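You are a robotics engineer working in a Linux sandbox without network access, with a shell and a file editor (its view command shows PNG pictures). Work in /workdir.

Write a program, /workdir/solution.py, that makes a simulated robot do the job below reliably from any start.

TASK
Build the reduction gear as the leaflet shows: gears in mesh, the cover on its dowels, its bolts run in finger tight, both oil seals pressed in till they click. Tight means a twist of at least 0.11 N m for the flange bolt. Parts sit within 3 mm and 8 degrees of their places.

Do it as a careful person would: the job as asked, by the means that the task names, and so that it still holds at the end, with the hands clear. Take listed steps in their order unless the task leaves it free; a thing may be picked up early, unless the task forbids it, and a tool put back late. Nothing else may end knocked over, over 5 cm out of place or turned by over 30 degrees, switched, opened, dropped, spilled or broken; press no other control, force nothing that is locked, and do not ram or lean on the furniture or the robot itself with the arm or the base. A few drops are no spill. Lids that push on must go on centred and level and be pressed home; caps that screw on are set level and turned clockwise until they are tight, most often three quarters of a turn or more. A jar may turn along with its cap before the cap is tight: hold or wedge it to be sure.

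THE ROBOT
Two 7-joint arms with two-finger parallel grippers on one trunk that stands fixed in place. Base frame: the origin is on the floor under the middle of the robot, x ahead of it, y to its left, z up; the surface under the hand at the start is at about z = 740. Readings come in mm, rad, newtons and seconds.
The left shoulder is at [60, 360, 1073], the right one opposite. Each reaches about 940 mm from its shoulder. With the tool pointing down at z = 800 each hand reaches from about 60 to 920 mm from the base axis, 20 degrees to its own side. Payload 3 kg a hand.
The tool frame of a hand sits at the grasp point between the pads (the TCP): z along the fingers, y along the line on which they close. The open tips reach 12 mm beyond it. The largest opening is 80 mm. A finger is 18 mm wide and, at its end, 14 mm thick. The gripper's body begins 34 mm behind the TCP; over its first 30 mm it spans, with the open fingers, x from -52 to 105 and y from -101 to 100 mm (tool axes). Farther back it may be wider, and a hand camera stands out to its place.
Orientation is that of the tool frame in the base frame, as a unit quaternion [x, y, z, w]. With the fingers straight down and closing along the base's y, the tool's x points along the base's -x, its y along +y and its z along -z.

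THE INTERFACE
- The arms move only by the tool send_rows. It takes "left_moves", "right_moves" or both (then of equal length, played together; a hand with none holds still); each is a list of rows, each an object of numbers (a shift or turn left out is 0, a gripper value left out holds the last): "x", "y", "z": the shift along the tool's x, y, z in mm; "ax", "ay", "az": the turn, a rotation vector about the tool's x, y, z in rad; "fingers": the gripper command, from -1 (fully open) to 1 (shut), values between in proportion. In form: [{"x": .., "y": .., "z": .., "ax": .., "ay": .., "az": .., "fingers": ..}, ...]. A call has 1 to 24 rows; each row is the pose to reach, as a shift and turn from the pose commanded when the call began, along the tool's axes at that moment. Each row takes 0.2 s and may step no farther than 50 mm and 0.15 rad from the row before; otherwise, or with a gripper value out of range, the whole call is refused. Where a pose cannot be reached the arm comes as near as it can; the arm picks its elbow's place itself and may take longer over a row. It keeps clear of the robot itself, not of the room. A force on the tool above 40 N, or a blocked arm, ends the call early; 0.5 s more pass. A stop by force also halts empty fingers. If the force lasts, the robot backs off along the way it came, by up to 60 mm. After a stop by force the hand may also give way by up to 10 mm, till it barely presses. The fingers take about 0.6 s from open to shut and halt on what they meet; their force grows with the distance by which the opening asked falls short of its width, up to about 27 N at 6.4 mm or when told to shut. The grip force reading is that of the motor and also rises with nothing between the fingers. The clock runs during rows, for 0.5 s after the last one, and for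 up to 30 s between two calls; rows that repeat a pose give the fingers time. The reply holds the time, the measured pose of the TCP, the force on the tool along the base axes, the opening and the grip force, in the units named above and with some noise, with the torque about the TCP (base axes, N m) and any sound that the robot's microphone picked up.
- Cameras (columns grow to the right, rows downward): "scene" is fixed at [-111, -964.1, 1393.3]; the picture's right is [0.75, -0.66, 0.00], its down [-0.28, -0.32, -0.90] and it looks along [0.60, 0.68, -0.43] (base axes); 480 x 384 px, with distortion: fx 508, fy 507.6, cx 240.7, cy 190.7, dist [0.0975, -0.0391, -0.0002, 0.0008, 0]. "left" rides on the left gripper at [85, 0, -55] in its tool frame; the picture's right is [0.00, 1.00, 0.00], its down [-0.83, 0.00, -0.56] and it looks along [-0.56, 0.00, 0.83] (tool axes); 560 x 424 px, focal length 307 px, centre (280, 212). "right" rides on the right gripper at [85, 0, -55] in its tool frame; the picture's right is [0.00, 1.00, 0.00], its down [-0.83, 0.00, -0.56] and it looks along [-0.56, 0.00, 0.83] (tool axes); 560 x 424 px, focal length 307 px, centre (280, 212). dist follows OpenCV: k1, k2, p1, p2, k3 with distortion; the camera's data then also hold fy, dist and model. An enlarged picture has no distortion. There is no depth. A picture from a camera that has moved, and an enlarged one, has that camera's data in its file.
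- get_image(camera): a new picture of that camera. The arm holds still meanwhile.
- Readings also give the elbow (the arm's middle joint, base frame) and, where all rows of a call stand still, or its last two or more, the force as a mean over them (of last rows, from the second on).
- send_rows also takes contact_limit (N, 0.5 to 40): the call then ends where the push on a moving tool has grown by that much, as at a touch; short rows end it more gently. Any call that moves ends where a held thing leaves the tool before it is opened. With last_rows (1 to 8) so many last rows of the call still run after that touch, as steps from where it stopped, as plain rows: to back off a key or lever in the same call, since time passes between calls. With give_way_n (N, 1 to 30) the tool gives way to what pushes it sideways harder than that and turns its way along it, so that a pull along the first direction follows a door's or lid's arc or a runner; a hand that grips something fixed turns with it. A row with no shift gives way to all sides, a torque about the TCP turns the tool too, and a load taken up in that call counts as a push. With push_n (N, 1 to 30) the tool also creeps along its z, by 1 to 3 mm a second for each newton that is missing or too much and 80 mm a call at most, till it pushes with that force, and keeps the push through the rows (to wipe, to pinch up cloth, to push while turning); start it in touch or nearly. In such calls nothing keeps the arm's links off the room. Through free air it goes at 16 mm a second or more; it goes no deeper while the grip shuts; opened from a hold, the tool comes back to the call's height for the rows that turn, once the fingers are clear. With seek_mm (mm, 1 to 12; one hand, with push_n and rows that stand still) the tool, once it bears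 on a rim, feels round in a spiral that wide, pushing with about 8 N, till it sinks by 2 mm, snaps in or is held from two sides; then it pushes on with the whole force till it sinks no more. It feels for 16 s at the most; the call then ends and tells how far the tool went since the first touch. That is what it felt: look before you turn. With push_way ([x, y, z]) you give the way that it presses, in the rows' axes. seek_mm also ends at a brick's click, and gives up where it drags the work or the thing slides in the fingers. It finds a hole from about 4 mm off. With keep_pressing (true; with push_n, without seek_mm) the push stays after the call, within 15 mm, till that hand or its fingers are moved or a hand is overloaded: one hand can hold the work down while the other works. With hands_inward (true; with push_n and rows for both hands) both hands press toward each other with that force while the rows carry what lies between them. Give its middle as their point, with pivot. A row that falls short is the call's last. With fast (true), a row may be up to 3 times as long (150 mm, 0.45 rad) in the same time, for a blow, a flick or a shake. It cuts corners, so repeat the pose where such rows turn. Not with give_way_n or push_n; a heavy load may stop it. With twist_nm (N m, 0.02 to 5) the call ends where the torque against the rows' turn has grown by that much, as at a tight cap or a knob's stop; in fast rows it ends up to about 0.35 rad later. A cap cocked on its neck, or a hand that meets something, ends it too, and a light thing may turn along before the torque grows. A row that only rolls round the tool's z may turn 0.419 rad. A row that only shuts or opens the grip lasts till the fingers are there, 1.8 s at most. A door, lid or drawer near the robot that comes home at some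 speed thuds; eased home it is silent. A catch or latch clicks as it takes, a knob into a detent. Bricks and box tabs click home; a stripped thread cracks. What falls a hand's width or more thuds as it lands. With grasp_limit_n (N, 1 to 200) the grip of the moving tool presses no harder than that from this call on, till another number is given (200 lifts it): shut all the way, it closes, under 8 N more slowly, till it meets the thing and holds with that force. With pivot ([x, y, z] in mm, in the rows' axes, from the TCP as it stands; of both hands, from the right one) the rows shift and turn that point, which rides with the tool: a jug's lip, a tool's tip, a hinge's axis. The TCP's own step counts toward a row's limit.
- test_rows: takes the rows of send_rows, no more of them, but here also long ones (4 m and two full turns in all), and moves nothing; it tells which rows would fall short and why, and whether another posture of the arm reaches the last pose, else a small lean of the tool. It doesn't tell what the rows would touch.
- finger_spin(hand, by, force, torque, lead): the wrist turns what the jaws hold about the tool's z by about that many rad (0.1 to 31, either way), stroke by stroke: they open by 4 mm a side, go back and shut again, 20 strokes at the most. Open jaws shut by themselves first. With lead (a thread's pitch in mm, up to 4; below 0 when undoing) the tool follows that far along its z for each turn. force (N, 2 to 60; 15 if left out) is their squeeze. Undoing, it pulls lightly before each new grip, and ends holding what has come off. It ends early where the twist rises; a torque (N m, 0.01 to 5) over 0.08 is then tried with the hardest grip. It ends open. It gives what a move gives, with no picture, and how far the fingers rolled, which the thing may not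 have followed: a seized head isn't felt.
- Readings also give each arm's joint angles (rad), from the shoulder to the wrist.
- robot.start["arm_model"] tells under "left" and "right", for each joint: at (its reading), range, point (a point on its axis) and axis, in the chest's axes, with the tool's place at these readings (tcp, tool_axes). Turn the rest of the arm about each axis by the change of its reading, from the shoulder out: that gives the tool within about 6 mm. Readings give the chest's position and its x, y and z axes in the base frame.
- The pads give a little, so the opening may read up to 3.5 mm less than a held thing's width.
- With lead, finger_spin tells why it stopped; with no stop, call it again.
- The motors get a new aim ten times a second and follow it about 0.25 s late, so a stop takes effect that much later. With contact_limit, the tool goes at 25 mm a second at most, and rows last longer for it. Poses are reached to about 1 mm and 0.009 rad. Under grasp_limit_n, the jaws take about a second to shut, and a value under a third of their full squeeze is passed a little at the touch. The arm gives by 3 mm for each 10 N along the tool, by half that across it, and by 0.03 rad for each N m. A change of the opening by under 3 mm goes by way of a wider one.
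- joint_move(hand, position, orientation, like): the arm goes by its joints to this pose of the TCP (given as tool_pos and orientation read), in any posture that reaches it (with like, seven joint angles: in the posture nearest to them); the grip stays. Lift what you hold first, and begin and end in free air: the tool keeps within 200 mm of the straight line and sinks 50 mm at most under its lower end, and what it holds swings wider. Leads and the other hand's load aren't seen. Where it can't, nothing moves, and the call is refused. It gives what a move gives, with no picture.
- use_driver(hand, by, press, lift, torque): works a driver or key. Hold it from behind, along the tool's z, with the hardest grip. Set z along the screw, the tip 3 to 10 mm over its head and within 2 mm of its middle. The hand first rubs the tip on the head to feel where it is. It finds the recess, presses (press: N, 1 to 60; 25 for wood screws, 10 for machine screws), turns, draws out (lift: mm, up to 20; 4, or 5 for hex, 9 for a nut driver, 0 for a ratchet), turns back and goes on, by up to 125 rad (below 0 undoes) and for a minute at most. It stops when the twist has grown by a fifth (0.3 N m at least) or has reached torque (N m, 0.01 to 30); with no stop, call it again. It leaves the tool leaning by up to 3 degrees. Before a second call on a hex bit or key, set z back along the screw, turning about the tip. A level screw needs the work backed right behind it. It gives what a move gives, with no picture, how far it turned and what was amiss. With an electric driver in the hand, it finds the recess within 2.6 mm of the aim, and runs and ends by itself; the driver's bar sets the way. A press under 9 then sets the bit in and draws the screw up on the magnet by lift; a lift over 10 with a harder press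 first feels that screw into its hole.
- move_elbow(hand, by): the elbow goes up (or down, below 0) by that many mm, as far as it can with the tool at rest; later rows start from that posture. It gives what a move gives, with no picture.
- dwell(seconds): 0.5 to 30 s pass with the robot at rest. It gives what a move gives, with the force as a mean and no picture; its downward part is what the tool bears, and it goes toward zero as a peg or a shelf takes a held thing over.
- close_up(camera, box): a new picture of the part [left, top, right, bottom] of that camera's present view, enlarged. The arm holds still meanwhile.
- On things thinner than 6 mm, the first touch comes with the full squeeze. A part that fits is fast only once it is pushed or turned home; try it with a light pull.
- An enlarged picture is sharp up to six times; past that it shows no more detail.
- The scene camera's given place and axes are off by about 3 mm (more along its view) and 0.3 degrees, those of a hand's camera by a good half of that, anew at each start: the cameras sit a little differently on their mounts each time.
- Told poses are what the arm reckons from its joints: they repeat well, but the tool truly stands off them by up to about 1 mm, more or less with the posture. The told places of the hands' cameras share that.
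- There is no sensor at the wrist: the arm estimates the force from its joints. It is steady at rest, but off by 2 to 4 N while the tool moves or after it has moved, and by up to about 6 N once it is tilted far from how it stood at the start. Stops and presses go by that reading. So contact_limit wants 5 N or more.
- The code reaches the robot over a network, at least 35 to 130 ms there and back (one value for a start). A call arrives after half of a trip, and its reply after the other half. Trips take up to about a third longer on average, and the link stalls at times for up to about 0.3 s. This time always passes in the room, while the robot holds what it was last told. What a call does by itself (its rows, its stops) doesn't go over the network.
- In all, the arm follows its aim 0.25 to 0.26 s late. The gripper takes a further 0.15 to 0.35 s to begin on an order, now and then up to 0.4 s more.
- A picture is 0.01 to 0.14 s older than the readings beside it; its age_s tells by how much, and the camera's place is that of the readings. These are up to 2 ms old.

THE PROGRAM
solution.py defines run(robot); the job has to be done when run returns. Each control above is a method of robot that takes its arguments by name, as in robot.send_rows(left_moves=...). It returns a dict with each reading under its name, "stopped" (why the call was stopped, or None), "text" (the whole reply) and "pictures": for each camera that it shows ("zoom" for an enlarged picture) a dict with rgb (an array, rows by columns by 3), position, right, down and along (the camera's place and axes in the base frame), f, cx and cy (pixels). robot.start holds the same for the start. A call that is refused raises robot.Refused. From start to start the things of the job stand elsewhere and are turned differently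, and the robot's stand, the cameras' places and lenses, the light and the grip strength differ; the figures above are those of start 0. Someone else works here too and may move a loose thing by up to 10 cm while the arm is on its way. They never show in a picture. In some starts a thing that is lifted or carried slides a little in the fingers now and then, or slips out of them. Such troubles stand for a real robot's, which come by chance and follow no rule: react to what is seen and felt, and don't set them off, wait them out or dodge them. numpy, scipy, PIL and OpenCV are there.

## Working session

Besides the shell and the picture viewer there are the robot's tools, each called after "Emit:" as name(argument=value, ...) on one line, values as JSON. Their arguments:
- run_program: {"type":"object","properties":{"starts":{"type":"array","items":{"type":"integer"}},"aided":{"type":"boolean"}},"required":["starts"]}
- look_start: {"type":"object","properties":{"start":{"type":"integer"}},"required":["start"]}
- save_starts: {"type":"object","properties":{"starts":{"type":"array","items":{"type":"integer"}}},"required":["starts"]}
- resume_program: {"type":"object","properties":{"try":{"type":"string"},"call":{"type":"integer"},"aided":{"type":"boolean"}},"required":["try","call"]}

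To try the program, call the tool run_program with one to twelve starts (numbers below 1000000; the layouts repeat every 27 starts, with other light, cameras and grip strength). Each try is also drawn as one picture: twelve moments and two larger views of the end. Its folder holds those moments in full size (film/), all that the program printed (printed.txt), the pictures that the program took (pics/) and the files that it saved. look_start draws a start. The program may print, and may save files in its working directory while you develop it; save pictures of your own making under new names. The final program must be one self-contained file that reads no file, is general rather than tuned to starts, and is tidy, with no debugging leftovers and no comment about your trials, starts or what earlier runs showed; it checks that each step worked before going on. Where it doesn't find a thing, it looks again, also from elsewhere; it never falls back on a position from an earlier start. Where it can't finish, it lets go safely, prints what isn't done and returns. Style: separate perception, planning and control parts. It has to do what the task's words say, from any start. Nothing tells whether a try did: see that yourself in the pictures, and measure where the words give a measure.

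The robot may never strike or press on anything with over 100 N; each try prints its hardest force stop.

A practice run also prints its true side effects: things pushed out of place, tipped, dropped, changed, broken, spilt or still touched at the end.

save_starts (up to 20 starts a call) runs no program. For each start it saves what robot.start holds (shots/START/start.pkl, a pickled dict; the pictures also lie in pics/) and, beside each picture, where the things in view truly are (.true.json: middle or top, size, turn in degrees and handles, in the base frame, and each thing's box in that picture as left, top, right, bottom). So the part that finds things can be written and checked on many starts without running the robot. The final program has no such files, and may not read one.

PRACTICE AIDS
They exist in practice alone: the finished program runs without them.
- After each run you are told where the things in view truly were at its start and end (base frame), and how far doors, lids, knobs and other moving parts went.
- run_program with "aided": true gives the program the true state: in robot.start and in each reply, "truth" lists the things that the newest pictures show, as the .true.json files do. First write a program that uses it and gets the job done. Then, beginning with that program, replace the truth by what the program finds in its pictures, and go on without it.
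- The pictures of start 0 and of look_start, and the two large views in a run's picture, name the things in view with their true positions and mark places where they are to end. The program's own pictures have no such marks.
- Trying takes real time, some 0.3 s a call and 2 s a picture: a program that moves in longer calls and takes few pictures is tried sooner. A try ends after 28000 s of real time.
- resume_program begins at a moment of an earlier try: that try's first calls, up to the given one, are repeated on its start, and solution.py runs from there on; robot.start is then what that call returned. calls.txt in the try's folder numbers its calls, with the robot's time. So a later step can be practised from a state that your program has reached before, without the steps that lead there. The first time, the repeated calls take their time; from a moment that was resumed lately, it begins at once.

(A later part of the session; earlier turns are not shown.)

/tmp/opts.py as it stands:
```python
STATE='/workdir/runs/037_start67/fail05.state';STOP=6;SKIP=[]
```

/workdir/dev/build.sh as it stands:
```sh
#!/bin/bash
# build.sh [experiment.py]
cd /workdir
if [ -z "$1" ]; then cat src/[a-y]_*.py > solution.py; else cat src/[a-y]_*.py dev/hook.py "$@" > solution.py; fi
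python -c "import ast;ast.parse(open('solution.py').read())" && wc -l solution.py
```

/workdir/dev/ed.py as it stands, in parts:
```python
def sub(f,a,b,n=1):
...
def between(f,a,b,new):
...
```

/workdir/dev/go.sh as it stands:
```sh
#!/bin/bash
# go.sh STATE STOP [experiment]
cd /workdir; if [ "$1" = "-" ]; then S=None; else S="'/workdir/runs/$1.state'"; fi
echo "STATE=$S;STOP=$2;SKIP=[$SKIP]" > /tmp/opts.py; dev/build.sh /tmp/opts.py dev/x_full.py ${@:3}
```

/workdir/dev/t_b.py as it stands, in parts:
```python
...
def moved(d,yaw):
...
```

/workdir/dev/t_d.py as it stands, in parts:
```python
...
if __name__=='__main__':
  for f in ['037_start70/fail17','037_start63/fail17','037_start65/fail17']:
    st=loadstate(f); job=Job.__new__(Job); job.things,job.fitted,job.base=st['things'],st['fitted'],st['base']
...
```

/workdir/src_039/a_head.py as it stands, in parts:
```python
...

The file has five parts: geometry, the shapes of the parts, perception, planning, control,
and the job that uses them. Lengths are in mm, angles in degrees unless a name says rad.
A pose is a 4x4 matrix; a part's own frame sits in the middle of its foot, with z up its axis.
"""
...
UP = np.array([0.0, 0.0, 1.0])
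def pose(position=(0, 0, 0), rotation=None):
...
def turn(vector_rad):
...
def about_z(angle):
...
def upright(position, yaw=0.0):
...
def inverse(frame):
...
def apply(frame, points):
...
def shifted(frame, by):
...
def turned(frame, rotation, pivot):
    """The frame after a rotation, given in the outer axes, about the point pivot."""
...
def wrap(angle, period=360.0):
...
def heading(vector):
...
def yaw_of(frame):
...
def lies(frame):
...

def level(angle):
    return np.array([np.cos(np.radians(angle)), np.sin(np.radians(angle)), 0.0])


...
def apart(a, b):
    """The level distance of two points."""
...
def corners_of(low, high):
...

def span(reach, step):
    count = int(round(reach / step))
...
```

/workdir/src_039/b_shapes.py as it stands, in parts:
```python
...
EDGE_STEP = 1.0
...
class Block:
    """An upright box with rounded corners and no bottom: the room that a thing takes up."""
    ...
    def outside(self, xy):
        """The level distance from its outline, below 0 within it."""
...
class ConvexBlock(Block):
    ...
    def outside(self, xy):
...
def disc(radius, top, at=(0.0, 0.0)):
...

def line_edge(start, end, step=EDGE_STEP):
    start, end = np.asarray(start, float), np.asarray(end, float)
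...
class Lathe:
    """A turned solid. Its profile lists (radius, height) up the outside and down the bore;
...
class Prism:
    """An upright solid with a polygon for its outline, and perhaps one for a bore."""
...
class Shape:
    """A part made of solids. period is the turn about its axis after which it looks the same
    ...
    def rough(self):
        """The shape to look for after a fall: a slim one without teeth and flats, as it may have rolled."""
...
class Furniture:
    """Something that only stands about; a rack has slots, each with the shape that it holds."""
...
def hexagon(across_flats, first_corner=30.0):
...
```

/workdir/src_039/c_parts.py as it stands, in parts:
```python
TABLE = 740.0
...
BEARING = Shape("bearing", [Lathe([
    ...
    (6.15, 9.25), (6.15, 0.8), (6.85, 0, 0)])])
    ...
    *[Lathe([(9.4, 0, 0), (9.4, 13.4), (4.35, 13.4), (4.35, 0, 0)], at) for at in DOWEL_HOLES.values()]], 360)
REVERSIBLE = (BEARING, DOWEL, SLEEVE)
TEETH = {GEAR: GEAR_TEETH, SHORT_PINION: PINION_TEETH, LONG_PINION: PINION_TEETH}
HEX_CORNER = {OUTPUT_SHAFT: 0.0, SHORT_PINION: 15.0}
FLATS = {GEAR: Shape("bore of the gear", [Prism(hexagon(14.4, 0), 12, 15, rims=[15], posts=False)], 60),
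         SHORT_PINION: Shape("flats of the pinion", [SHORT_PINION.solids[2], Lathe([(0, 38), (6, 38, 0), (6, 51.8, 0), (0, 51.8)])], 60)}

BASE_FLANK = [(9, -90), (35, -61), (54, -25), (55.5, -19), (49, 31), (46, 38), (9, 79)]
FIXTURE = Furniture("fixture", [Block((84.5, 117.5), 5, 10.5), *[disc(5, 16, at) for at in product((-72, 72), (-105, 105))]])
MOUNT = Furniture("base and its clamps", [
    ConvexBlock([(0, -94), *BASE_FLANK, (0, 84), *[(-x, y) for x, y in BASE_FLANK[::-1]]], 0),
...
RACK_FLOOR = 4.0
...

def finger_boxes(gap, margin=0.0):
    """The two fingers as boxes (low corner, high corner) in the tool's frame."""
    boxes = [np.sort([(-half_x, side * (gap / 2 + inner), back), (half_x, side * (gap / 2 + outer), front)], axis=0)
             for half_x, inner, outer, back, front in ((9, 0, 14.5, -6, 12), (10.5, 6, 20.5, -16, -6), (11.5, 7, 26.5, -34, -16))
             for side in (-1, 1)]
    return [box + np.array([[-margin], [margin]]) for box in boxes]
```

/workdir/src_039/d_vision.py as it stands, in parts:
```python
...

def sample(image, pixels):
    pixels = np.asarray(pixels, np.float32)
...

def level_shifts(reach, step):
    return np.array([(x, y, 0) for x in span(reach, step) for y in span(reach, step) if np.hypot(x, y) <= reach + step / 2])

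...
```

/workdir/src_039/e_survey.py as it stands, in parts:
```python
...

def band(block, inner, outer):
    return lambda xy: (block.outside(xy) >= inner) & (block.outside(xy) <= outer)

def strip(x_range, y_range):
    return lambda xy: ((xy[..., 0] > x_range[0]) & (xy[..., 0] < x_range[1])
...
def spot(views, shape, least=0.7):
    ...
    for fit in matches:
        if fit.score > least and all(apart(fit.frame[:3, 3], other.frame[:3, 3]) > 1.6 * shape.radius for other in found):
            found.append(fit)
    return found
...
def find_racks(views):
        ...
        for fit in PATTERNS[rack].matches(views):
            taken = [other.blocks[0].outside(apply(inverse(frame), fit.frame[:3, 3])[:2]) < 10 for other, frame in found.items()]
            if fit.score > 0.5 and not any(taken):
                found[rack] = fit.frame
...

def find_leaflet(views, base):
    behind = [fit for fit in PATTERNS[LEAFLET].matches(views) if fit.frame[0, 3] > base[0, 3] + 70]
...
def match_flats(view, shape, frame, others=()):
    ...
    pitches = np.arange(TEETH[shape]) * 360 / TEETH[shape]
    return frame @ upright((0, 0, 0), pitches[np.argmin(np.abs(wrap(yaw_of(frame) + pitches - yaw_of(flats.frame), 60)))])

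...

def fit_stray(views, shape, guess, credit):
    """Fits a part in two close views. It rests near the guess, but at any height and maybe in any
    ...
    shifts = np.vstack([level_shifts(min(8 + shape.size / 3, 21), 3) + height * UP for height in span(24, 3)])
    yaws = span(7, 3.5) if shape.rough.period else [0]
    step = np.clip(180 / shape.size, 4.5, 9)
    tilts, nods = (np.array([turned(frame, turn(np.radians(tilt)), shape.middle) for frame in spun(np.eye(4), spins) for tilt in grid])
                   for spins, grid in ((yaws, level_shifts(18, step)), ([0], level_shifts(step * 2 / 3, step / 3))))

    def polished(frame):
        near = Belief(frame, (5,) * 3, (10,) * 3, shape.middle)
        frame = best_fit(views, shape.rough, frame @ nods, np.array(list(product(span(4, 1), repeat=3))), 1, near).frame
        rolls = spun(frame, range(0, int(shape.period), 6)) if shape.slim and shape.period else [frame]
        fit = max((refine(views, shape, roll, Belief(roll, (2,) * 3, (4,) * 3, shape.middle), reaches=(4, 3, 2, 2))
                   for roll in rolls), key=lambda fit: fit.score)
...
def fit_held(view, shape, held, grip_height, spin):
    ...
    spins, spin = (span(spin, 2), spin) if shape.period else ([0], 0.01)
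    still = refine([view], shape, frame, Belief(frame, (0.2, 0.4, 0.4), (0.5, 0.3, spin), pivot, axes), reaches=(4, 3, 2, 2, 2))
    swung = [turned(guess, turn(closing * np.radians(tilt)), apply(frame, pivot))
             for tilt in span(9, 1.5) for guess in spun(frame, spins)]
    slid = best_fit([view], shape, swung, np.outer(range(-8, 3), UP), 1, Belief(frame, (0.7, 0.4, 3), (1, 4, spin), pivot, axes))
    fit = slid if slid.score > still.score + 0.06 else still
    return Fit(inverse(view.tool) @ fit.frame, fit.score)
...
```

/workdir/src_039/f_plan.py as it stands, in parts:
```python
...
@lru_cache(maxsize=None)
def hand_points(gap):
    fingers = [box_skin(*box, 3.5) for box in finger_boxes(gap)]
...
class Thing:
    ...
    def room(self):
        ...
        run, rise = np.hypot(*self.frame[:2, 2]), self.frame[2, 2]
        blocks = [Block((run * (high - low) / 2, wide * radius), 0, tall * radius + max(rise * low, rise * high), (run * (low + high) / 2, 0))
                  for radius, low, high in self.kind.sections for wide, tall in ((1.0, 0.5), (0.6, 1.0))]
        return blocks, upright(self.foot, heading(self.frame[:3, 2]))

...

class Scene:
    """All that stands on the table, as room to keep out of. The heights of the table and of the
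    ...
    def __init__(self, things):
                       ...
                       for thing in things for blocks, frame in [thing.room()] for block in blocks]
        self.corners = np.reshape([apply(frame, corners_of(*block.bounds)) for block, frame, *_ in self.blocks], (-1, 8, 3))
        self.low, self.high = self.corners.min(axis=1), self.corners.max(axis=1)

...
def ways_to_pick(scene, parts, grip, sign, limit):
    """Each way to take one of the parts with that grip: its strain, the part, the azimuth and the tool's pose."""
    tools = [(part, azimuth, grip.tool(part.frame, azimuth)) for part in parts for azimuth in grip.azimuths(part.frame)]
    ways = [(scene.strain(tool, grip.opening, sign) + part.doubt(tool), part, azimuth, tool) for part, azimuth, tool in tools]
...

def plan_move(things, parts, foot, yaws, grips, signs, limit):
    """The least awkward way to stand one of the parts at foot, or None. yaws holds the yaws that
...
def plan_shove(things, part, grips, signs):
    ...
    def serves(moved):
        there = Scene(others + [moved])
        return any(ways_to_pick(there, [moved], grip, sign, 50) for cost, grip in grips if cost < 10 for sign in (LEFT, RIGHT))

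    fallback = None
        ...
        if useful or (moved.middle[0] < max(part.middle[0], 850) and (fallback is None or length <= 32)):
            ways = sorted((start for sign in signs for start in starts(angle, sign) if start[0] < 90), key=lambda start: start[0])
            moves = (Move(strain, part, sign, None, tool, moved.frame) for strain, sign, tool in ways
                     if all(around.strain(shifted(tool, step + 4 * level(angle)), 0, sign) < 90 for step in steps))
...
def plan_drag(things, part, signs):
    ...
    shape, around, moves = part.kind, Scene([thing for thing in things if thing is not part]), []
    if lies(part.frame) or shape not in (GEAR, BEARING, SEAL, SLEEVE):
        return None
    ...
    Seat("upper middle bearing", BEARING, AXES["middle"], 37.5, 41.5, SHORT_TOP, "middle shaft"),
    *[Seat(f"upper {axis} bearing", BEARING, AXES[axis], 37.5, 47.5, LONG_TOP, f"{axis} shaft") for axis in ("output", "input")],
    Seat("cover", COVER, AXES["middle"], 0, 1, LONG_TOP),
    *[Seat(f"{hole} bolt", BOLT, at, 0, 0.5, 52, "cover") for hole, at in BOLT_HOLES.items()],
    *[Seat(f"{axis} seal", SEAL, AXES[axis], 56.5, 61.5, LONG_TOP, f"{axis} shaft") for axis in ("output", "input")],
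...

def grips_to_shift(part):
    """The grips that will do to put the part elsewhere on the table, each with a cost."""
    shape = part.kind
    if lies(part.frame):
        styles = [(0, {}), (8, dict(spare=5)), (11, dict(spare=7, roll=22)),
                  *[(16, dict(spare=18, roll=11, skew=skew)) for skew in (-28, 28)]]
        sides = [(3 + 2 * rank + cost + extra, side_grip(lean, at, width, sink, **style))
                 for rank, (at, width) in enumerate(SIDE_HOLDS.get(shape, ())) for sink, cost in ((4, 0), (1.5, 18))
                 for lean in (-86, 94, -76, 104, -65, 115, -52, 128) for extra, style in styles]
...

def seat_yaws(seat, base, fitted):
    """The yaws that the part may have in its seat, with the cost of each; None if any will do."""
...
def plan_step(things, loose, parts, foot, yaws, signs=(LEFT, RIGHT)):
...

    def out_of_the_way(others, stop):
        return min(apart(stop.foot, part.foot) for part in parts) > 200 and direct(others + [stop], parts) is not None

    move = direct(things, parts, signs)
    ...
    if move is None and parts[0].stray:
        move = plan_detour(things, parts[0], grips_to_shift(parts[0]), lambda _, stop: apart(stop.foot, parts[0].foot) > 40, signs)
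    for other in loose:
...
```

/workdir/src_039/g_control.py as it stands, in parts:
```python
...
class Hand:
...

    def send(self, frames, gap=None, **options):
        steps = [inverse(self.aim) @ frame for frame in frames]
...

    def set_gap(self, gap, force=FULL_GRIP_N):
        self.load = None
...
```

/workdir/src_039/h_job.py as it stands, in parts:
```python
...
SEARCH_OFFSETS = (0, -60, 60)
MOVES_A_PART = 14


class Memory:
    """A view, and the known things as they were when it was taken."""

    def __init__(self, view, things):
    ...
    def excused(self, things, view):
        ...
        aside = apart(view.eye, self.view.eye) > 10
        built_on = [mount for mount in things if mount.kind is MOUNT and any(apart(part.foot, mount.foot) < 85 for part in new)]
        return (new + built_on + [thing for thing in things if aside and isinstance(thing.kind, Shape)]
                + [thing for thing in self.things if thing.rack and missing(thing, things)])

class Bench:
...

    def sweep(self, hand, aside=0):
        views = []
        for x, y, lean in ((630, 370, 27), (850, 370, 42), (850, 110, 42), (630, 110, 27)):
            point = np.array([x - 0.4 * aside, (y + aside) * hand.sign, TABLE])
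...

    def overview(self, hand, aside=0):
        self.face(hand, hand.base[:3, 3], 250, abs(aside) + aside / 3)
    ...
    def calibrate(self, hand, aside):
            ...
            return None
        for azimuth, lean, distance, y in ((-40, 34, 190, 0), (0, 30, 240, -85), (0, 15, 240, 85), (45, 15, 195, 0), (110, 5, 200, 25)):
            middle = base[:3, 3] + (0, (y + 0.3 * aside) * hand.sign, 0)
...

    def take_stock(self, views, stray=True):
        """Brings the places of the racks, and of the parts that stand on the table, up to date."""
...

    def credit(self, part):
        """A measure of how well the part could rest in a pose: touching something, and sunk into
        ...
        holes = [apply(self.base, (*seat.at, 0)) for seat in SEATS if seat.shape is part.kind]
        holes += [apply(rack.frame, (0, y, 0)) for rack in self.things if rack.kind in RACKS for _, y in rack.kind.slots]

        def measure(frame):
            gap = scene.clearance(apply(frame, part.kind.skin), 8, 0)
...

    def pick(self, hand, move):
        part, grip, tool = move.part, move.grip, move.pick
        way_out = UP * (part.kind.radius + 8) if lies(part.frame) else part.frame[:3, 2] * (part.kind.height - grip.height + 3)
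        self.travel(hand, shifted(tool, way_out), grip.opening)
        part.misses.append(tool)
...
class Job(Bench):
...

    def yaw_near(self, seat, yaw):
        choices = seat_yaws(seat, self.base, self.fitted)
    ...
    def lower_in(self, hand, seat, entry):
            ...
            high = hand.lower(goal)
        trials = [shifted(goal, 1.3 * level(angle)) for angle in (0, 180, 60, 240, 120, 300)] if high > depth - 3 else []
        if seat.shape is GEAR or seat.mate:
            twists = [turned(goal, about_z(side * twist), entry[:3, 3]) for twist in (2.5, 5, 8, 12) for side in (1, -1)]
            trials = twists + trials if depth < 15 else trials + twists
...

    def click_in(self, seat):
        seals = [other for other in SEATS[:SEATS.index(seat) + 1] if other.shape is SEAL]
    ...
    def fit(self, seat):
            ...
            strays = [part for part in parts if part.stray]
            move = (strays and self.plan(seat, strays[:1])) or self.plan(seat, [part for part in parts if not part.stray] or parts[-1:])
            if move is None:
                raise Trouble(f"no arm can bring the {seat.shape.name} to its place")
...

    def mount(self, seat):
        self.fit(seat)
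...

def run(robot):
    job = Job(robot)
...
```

```bash
cd /workdir; cat > /tmp/tidy.py <<'E'
import sys,re; sys.path.insert(0,'dev')
from ed import *
sub('a_head.py','''The file has five parts: geometry, the shapes of the parts, perception, planning, control,
and the job that uses them. Lengths are in mm, angles in degrees unless a name says rad.
''','''The hand cameras find the base and the parts by fitting the edges of their shapes. Each part is then
looked at closely, picked, checked in the fingers, lowered into its seat by feel and seen to sit
there. A part that was moved or has slipped is searched for and taken from where it lies.

In order: geometry, the shapes of the parts, perception, planning, control, and the job that uses
them. Lengths are in mm, forces in N, and angles in degrees unless a name says rad.
''')
# parts
sub('c_parts.py','''FLATS = {GEAR: Shape("bore of the gear", [Prism(hexagon(14.4, 0), 12, 15, rims=[15], posts=False)], 60),
         SHORT_PINION: Shape("flats of the pinion", [SHORT_PINION.solids[2], Lathe([(0, 38), (6, 38, 0), (6, 51.8, 0), (0, 51.8)])], 60)}''',
'''FLATS = {
    GEAR: Shape("bore of the gear", [Prism(hexagon(14.4, 0), 12, 15, rims=[15], posts=False)], 60),
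    SHORT_PINION: Shape("flats of the pinion", [
        SHORT_PINION.solids[2], Lathe([(0, 38), (6, 38, 0), (6, 51.8, 0), (0, 51.8)])], 60)}''')
sub('c_parts.py','''FIXTURE = Furniture("fixture", [Block((84.5, 117.5), 5, 10.5), *[disc(5, 16, at) for at in product((-72, 72), (-105, 105))]])''',
'''FIXTURE = Furniture("fixture", [
    Block((84.5, 117.5), 5, 10.5), *[disc(5, 16, at) for at in product((-72, 72), (-105, 105))]])''')
sub('c_parts.py','''(0, 0)) for top in range(20, 290, 20)])''' if 0 else '''

def finger_boxes''','''
# A finger in steps from its tip: half its width, its inner and outer face, its back and front end.
FINGER_STEPS = ((9, 0, 14.5, -6, 12), (10.5, 6, 20.5, -16, -6), (11.5, 7, 26.5, -34, -16))


def finger_boxes''')
sub('c_parts.py','''             for half_x, inner, outer, back, front in ((9, 0, 14.5, -6, 12), (10.5, 6, 20.5, -16, -6), (11.5, 7, 26.5, -34, -16))
             for side in (-1, 1)]''','''             for half_x, inner, outer, back, front in FINGER_STEPS for side in (-1, 1)]''')
# vision
sub('d_vision.py','''    return np.array([(x, y, 0) for x in span(reach, step) for y in span(reach, step) if np.hypot(x, y) <= reach + step / 2])''',
'''    return np.array([(x, y, 0) for x, y in product(span(reach, step), repeat=2) if np.hypot(x, y) <= reach + step / 2])''')
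sub('e_survey.py','''        if fit.score > least and all(apart(fit.frame[:3, 3], other.frame[:3, 3]) > 1.6 * shape.radius for other in found):
''','''        new = all(apart(fit.frame[:3, 3], other.frame[:3, 3]) > 1.6 * shape.radius for other in found)
        if new and fit.score > least:
''')
sub('e_survey.py','''            taken = [other.blocks[0].outside(apply(inverse(frame), fit.frame[:3, 3])[:2]) < 10 for other, frame in found.items()]
            if fit.score > 0.5 and not any(taken):''','''            taken = any(other.blocks[0].outside(apply(inverse(frame), fit.frame[:3, 3])[:2]) < 10
                        for other, frame in found.items())
            if fit.score > 0.5 and not taken:''')
sub('e_survey.py','''    return frame @ upright((0, 0, 0), pitches[np.argmin(np.abs(wrap(yaw_of(frame) + pitches - yaw_of(flats.frame), 60)))])''',
'''    misfits = np.abs(wrap(yaw_of(frame) + pitches - yaw_of(flats.frame), 60))
    return frame @ upright((0, 0, 0), pitches[misfits.argmin()])''')
sub('e_survey.py','''def fit_stray(''','''def tilted(shape, yaws, tilts):
    """Poses of the shape, turned by each yaw and then about its middle by each tilt."""
    return np.array([turned(frame, turn(np.radians(tilt)), shape.middle)
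                     for frame in spun(np.eye(4), yaws) for tilt in tilts])


def fit_stray(''')
between('e_survey.py','    yaws = span(7, 3.5) if shape.rough','        rolls = spun','''    step = np.clip(180 / shape.size, 4.5, 9)
    tilts = tilted(shape, span(7, 3.5) if shape.rough.period else [0], level_shifts(18, step))
    nods = tilted(shape, [0], level_shifts(step * 2 / 3, step / 3))
    nudges = np.array(list(product(span(4, 1), repeat=3)))

    def polished(frame):
        near = Belief(frame, (5,) * 3, (10,) * 3, shape.middle)
        frame = best_fit(views, shape.rough, frame @ nods, nudges, 1, near).frame
''')
sub('e_survey.py','''    still = refine([view], shape, frame, Belief(frame, (0.2, 0.4, 0.4), (0.5, 0.3, spin), pivot, axes), reaches=(4, 3, 2, 2, 2))
''','''    firm = Belief(frame, (0.2, 0.4, 0.4), (0.5, 0.3, spin), pivot, axes)
    slack = Belief(frame, (0.7, 0.4, 3), (1, 4, spin), pivot, axes)
    still = refine([view], shape, frame, firm, reaches=(4, 3, 2, 2, 2))
''')
sub('e_survey.py','''1, Belief(frame, (0.7, 0.4, 3), (1, 4, spin), pivot, axes))
    fit = slid''','''1, slack)
    fit = slid''')
# plan
sub('f_plan.py','''        blocks = [Block((run * (high - low) / 2, wide * radius), 0, tall * radius + max(rise * low, rise * high), (run * (low + high) / 2, 0))
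''','''        blocks = [Block((run * (high - low) / 2, wide * radius), 0,
                        tall * radius + max(rise * low, rise * high), (run * (low + high) / 2, 0))
''')
sub('f_plan.py','''        self.corners = np.reshape([apply(frame, corners_of(*block.bounds)) for block, frame, *_ in self.blocks], (-1, 8, 3))
''','''        corners = [apply(frame, corners_of(*block.bounds)) for block, frame, *_ in self.blocks]
        self.corners = np.reshape(corners, (-1, 8, 3))
''')
sub('f_plan.py','''class Scene:''','''def without(things, one):
    return [thing for thing in things if thing is not one]


class Scene:''')
between('f_plan.py','    tools = [(part, azimuth, grip.tool','def plan_move','''    ways = []
    for part in parts:
        for azimuth in grip.azimuths(part.frame):
            tool = grip.tool(part.frame, azimuth)
            ways.append((scene.strain(tool, grip.opening, sign) + part.doubt(tool), part, azimuth, tool))
    return [way for way in ways if way[0] < limit]


''')
sub('f_plan.py','''        return any(ways_to_pick(there, [moved], grip, sign, 50) for cost, grip in grips if cost < 10 for sign in (LEFT, RIGHT))''',
'''        return any(ways_to_pick(there, [moved], grip, sign, 50)
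                   for cost, grip in grips if cost < 10 for sign in (LEFT, RIGHT))''')
sub('f_plan.py','''            ways = sorted((start for sign in signs for start in starts(angle, sign) if start[0] < 90), key=lambda start: start[0])
''','''            ways = [start for sign in signs for start in starts(angle, sign) if start[0] < 90]
            ways.sort(key=lambda start: start[0])
''')
sub('f_plan.py','''37.5, 47.5, LONG_TOP, f"{axis} shaft") for axis in ("output", "input")],
    Seat("cover"''','''37.5, 47.5, LONG_TOP, f"{axis} shaft")
      for axis in ("output", "input")],
    Seat("cover"''')
between('f_plan.py','def grips_to_shift','def seat_yaws','''def grips_across(shape):
    """Grips across a lying part, each with a cost."""
    styles = [(0, {}), (8, dict(spare=5)), (11, dict(spare=7, roll=22)),
              *[(16, dict(spare=18, roll=11, skew=skew)) for skew in (-28, 28)]]
    return [(3 + 2 * rank + cost + extra, side_grip(lean, at, width, sink, **style))
            for rank, (at, width) in enumerate(SIDE_HOLDS.get(shape, ())) for sink, cost in ((4, 0), (1.5, 18))
            for lean in (-86, 94, -76, 104, -65, 115, -52, 128) for extra, style in styles]


def grips_on_ends(shape):
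    """Grips on the two ends of a lying part that is short enough, each with a cost."""
    if not shape.slim or shape.height + 9 > OPEN:
        return []
    return [(cost + abs(ahead) + 2 * (9 - spare),
             EndGrip(lean, -sink, ahead + 9 * np.sin(np.radians(lean)), shape.height, spare=spare))
            for (sink, cost), lean, ahead, spare in product(((3.5, 0), (1, 14)), (5, 20, 35), (0, 6, -6), (9, 5))]


def grips_to_shift(part):
    """The grips that will do to put the part elsewhere on the table, each with a cost."""
    if lies(part.frame):
        return grips_across(part.kind) + grips_on_ends(part.kind)
    plain = GRIPS[part.kind]
    others = [replace(plain[0], lean=lean, height=plain[0].height + rise, spare=spare)
              for rise, spare, lean in product((0, 2), (9, 5), (5, 20, 35, 50, -15))]
    return [(rank / 2, grip) for rank, grip in enumerate(plain + others)]


''')
sub('f_plan.py','''    def out_of_the_way(others, stop):
        return min(apart(stop.foot, part.foot) for part in parts) > 200 and direct(others + [stop], parts) is not None
''','''    def elsewhere(_, stop):
        return apart(stop.foot, parts[0].foot) > 40

    def out_of_the_way(others, stop):
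        return min(apart(stop.foot, part.foot) for part in parts) > 200 and direct(others + [stop], parts) is not None
''')
sub('f_plan.py','''lambda _, stop: apart(stop.foot, parts[0].foot) > 40, signs)''','elsewhere, signs)')
# job
sub('h_job.py','''        built_on = [mount for mount in things if mount.kind is MOUNT and any(apart(part.foot, mount.foot) < 85 for part in new)]
''','''        built_on = [mount for mount in things
                    if mount.kind is MOUNT and any(apart(part.foot, mount.foot) < 85 for part in new)]
''')
sub('h_job.py','''in ((-40, 34, 190, 0), (0, 30, 240, -85), (0, 15, 240, 85), (45, 15, 195, 0), (110, 5, 200, 25)):''','in BASE_VIEWS:')
sub('h_job.py','''for x, y, lean in ((630, 370, 27), (850, 370, 42), (850, 110, 42), (630, 110, 27)):''','for x, y, lean in TABLE_VIEWS:')
sub('h_job.py','''MOVES_A_PART = 14
''','''MOVES_A_PART = 14
# The left hand's views, mirrored for the right: of the table (x, y, lean), and of the base
# (azimuth, lean, distance, how far to the left of its middle).
TABLE_VIEWS = ((630, 370, 27), (850, 370, 42), (850, 110, 42), (630, 110, 27))
BASE_VIEWS = ((-40, 34, 190, 0), (0, 30, 240, -85), (0, 15, 240, 85), (45, 15, 195, 0), (110, 5, 200, 25))
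''')
between('h_job.py','    def take_stock','    def credit','''    def note_racks(self, views):
        """Notes a new rack as filled with its parts; those in a known one go along if it has been moved."""
        for rack, frame in find_racks(views).items():
            known = next((thing for thing in self.things if thing.kind is rack), None)
            shows_whole = any(view.covers(frame[:3, 3], rack.blocks[0].half[1]) for view in views)
            if known is None:
                parts = [Thing(shape, frame @ pose((0, y, RACK_FLOOR)), rack) for shape, y in rack.slots]
                self.things.append(Thing(rack, frame))
                self.things += [part for part in parts if self.lacks(part.kind) and not self.knows(part)]
            elif shows_whole and apart(known.foot, frame[:3, 3]) > 8:
                change = frame @ inverse(known.frame)
                for thing in self.things:
                    if rack in (thing.kind, thing.rack):
                        thing.frame = change @ thing.frame

    def take_stock(self, views, stray=True):
        """Brings the places of the racks, and of the parts that stand on the table, up to date."""
        self.note_racks(views)
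        found = [Thing(shape, fit.frame, stray=stray) for shape in RINGS for fit in spot(views, shape)]
        cover = None if "cover" in self.fitted else find_cover(views)
        if cover is not None:
            found.append(Thing(COVER, cover, stray=stray))
        for part in self.loose(*RINGS, COVER):
            still_there = any(other.kind is part.kind and apart(other.foot, part.foot) < 5 for other in found)
            on_table = part.foot[2] < TABLE + 3
            in_plain_sight = on_table and any(view.covers(part.foot, part.kind.radius + 8) for view in views)
            if not still_there and (in_plain_sight or (part.kind is COVER and cover is not None)):
                self.things.remove(part)
        self.things += [part for part in found if not self.knows(part)]

''')
sub('c_parts.py','REVERSIBLE = (','RINGS = (BEARING, GEAR, SEAL, SLEEVE)\nREVERSIBLE = (')
sub('f_plan.py','shape not in (GEAR, BEARING, SEAL, SLEEVE)','shape not in RINGS')
sub('h_job.py','''        holes += [apply(rack.frame, (0, y, 0)) for rack in self.things if rack.kind in RACKS for _, y in rack.kind.slots]
''','''        holes += [apply(rack.frame, (0, y, 0))
                  for rack in self.things if rack.kind in RACKS for _, y in rack.kind.slots]
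''')
sub('h_job.py','''        way_out = UP * (part.kind.radius + 8) if lies(part.frame) else part.frame[:3, 2] * (part.kind.height - grip.height + 3)
''','''        if lies(part.frame):
            way_out = UP * (part.kind.radius + 8)
        else:
            way_out = part.frame[:3, 2] * (part.kind.height - grip.height + 3)
''')
sub('h_job.py','''        trials = [shifted(goal, 1.3 * level(angle)) for angle in (0, 180, 60, 240, 120, 300)] if high > depth - 3 else []
''','''        at_entry = high > depth - 3
        trials = [shifted(goal, 1.3 * level(angle)) for angle in (0, 180, 60, 240, 120, 300) if at_entry]
''')
sub('h_job.py','''[turned(goal, about_z(side * twist), entry[:3, 3]) for twist in (2.5, 5, 8, 12) for side in (1, -1)]''',
'''[turned(goal, about_z(twist), entry[:3, 3]) for twist in (2.5, -2.5, 5, -5, 8, -8, 12, -12)]''')
sub('h_job.py','''            move = (strays and self.plan(seat, strays[:1])) or self.plan(seat, [part for part in parts if not part.stray] or parts[-1:])
''','''            in_place = [part for part in parts if not part.stray]
            move = (strays and self.plan(seat, strays[:1])) or self.plan(seat, in_place or parts[-1:])
''')
for f in ('f_plan.py','h_job.py'):
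    s=open('src/'+f).read()
    head,tail=(s.split('class Scene:',1) if f=='f_plan.py' else ('',s))
    tail=re.sub(r'\[thing for thing in ((?:self\.)?things) if thing is not (\w+)\]',r'without(\1, \2)',tail)
    open('src/'+f,'w').write(head+'class Scene:'+tail if head else tail)
E
python /tmp/tidy.py; awk 'length>120 {print FILENAME":"FNR": "$0}' src/*.py; dev/build.sh; python dev/t_names.py; grep -n "without(" src/*.py | wc -l
```

```text
2393 solution.py
unused ['run']
unused local edges {'eye'}
unused local matches {'score'}
unused local azimuths {'frame'}
longest line 120 lines >120: 0
9
```

```bash
cd /workdir; cat > /tmp/tidy2.py <<'E'
import sys,re; sys.path.insert(0,'dev')
from ed import *
def doc(f,sig,text):
    ind=' '*(len(sig)-len(sig.lstrip())+4)
    sub(f,sig+'\n',sig+'\n'+ind+'"""'+text+'"""\n')
doc('h_job.py','    def sweep(self, hand, aside=0):',"Views that cover the hand's side of the table, from places shifted by aside.")
doc('h_job.py','    def overview(self, hand, aside=0):',"A view of the base and what lies round it.")
doc('h_job.py','    def pick(self, hand, move):',"Comes down by feel, grips the part, checks its width and lifts it.")
doc('h_job.py','    def click_in(self, seat):',"Presses the seal till it is heard to snap home.")
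doc('h_job.py','    def yaw_near(self, seat, yaw):',"The yaw near the given one at which the part's flats and teeth fit.")
doc('h_job.py','    def mount(self, seat):',"One step of the leaflet. The view at its end serves to tell later what has fallen near the base.")
doc('h_job.py','def run(robot):',"Builds the gear, and prints what is left undone.")
doc('g_control.py','    def send(self, frames, gap=None, **options):',"One call of rows to the poses, with the fingers that far open if gap is given.")
doc('g_control.py','    def set_gap(self, gap, force=FULL_GRIP_N):',"Opens or shuts the fingers; whatever they held no longer counts as their load.")
doc('d_vision.py','def sample(image, pixels):',"The image's values at the pixels, and 0 outside it.")
doc('d_vision.py','def level_shifts(reach, step):',"A round grid of level shifts.")
doc('e_survey.py','def find_leaflet(views, base):',"The pose of the middle of the leaflet's front edge, or None.")
doc('e_survey.py','def band(block, inner, outer):',"A test for points that lie between those distances from the block's outline.")
doc('e_survey.py','def strip(x_range, y_range):',"A test for points within the ranges, on either side of the x axis.")
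doc('b_shapes.py','def line_edge(start, end, step=EDGE_STEP):',"An edge is an array of points, each followed by its direction.")
doc('a_head.py','def level(angle):',"The level direction with that heading.")
doc('a_head.py','def span(reach, step):',"Steps from -reach to reach.")
doc('f_plan.py','def hand_points(gap):',"Points on the outside of the hand and its wrist, in the tool's frame.")
E
python /tmp/tidy2.py; dev/build.sh; python dev/t_names.py; cd dev; sed -i "s/\['037_start70\/fail17','037_start63\/fail17','037_start65\/fail17'\]/['037_start70\/fail17','037_start63\/fail05','037_start67\/fail05']/" t_d.py; python t_d.py; python t_plan.py 3 11 | cut -c1-600; python t_b.py | head -3
```

```text
2411 solution.py
unused ['run']
unused local edges {'eye'}
unused local matches {'score'}
unused local azimuths {'frame'}
longest line 120 lines >120: 0
037_start70/fail17 R110 lean-2 [detour bolt ->[678. -64.]](3s) | L27 lean45
037_start63/fail05 L79 lean-1 [detour short pinion shaft ->[767. 194.]] | L32 lean53
037_start67/fail05 SHOVE 23 [20. 25.] lean 20(14s) | L47 lean53 [detour short pinion shaft ->[708. 204.]] | L35 lean54
3 0:L22 1:R26 2:L24 3:R28 4:R22 5:L24 6:L23 7:L37 8:L25 9:R23 10:L22 11:L23 12:L23 13:L22 14:R35 15:R38 16:R38 17:R50 18:none 19:none 10
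11 0:L22 1:R25 2:L24 3:L26 4:R22 5:L24 6:L23 7:L37 8:L36 9:R22 10:L22 11:L23 12:L23 13:L26 14:R35 15:R38 16:R38 17:R50 18:none 19:none 10
(0, 0, 0) 0
   right bolt 0:-1/-70 5:-1/-65 10:-1/-65 15:- 20:- 28:-
   near bolt 0:1/10 5:1/10 10:1/10 15:1/10 20:1/10 28:1/10
```

```bash
cd /workdir; rm -rf src_040; cp -r src src_040; dev/go.sh - 20; grep -c "DROPS" solution.py
```

```text
2571 solution.py
0
```

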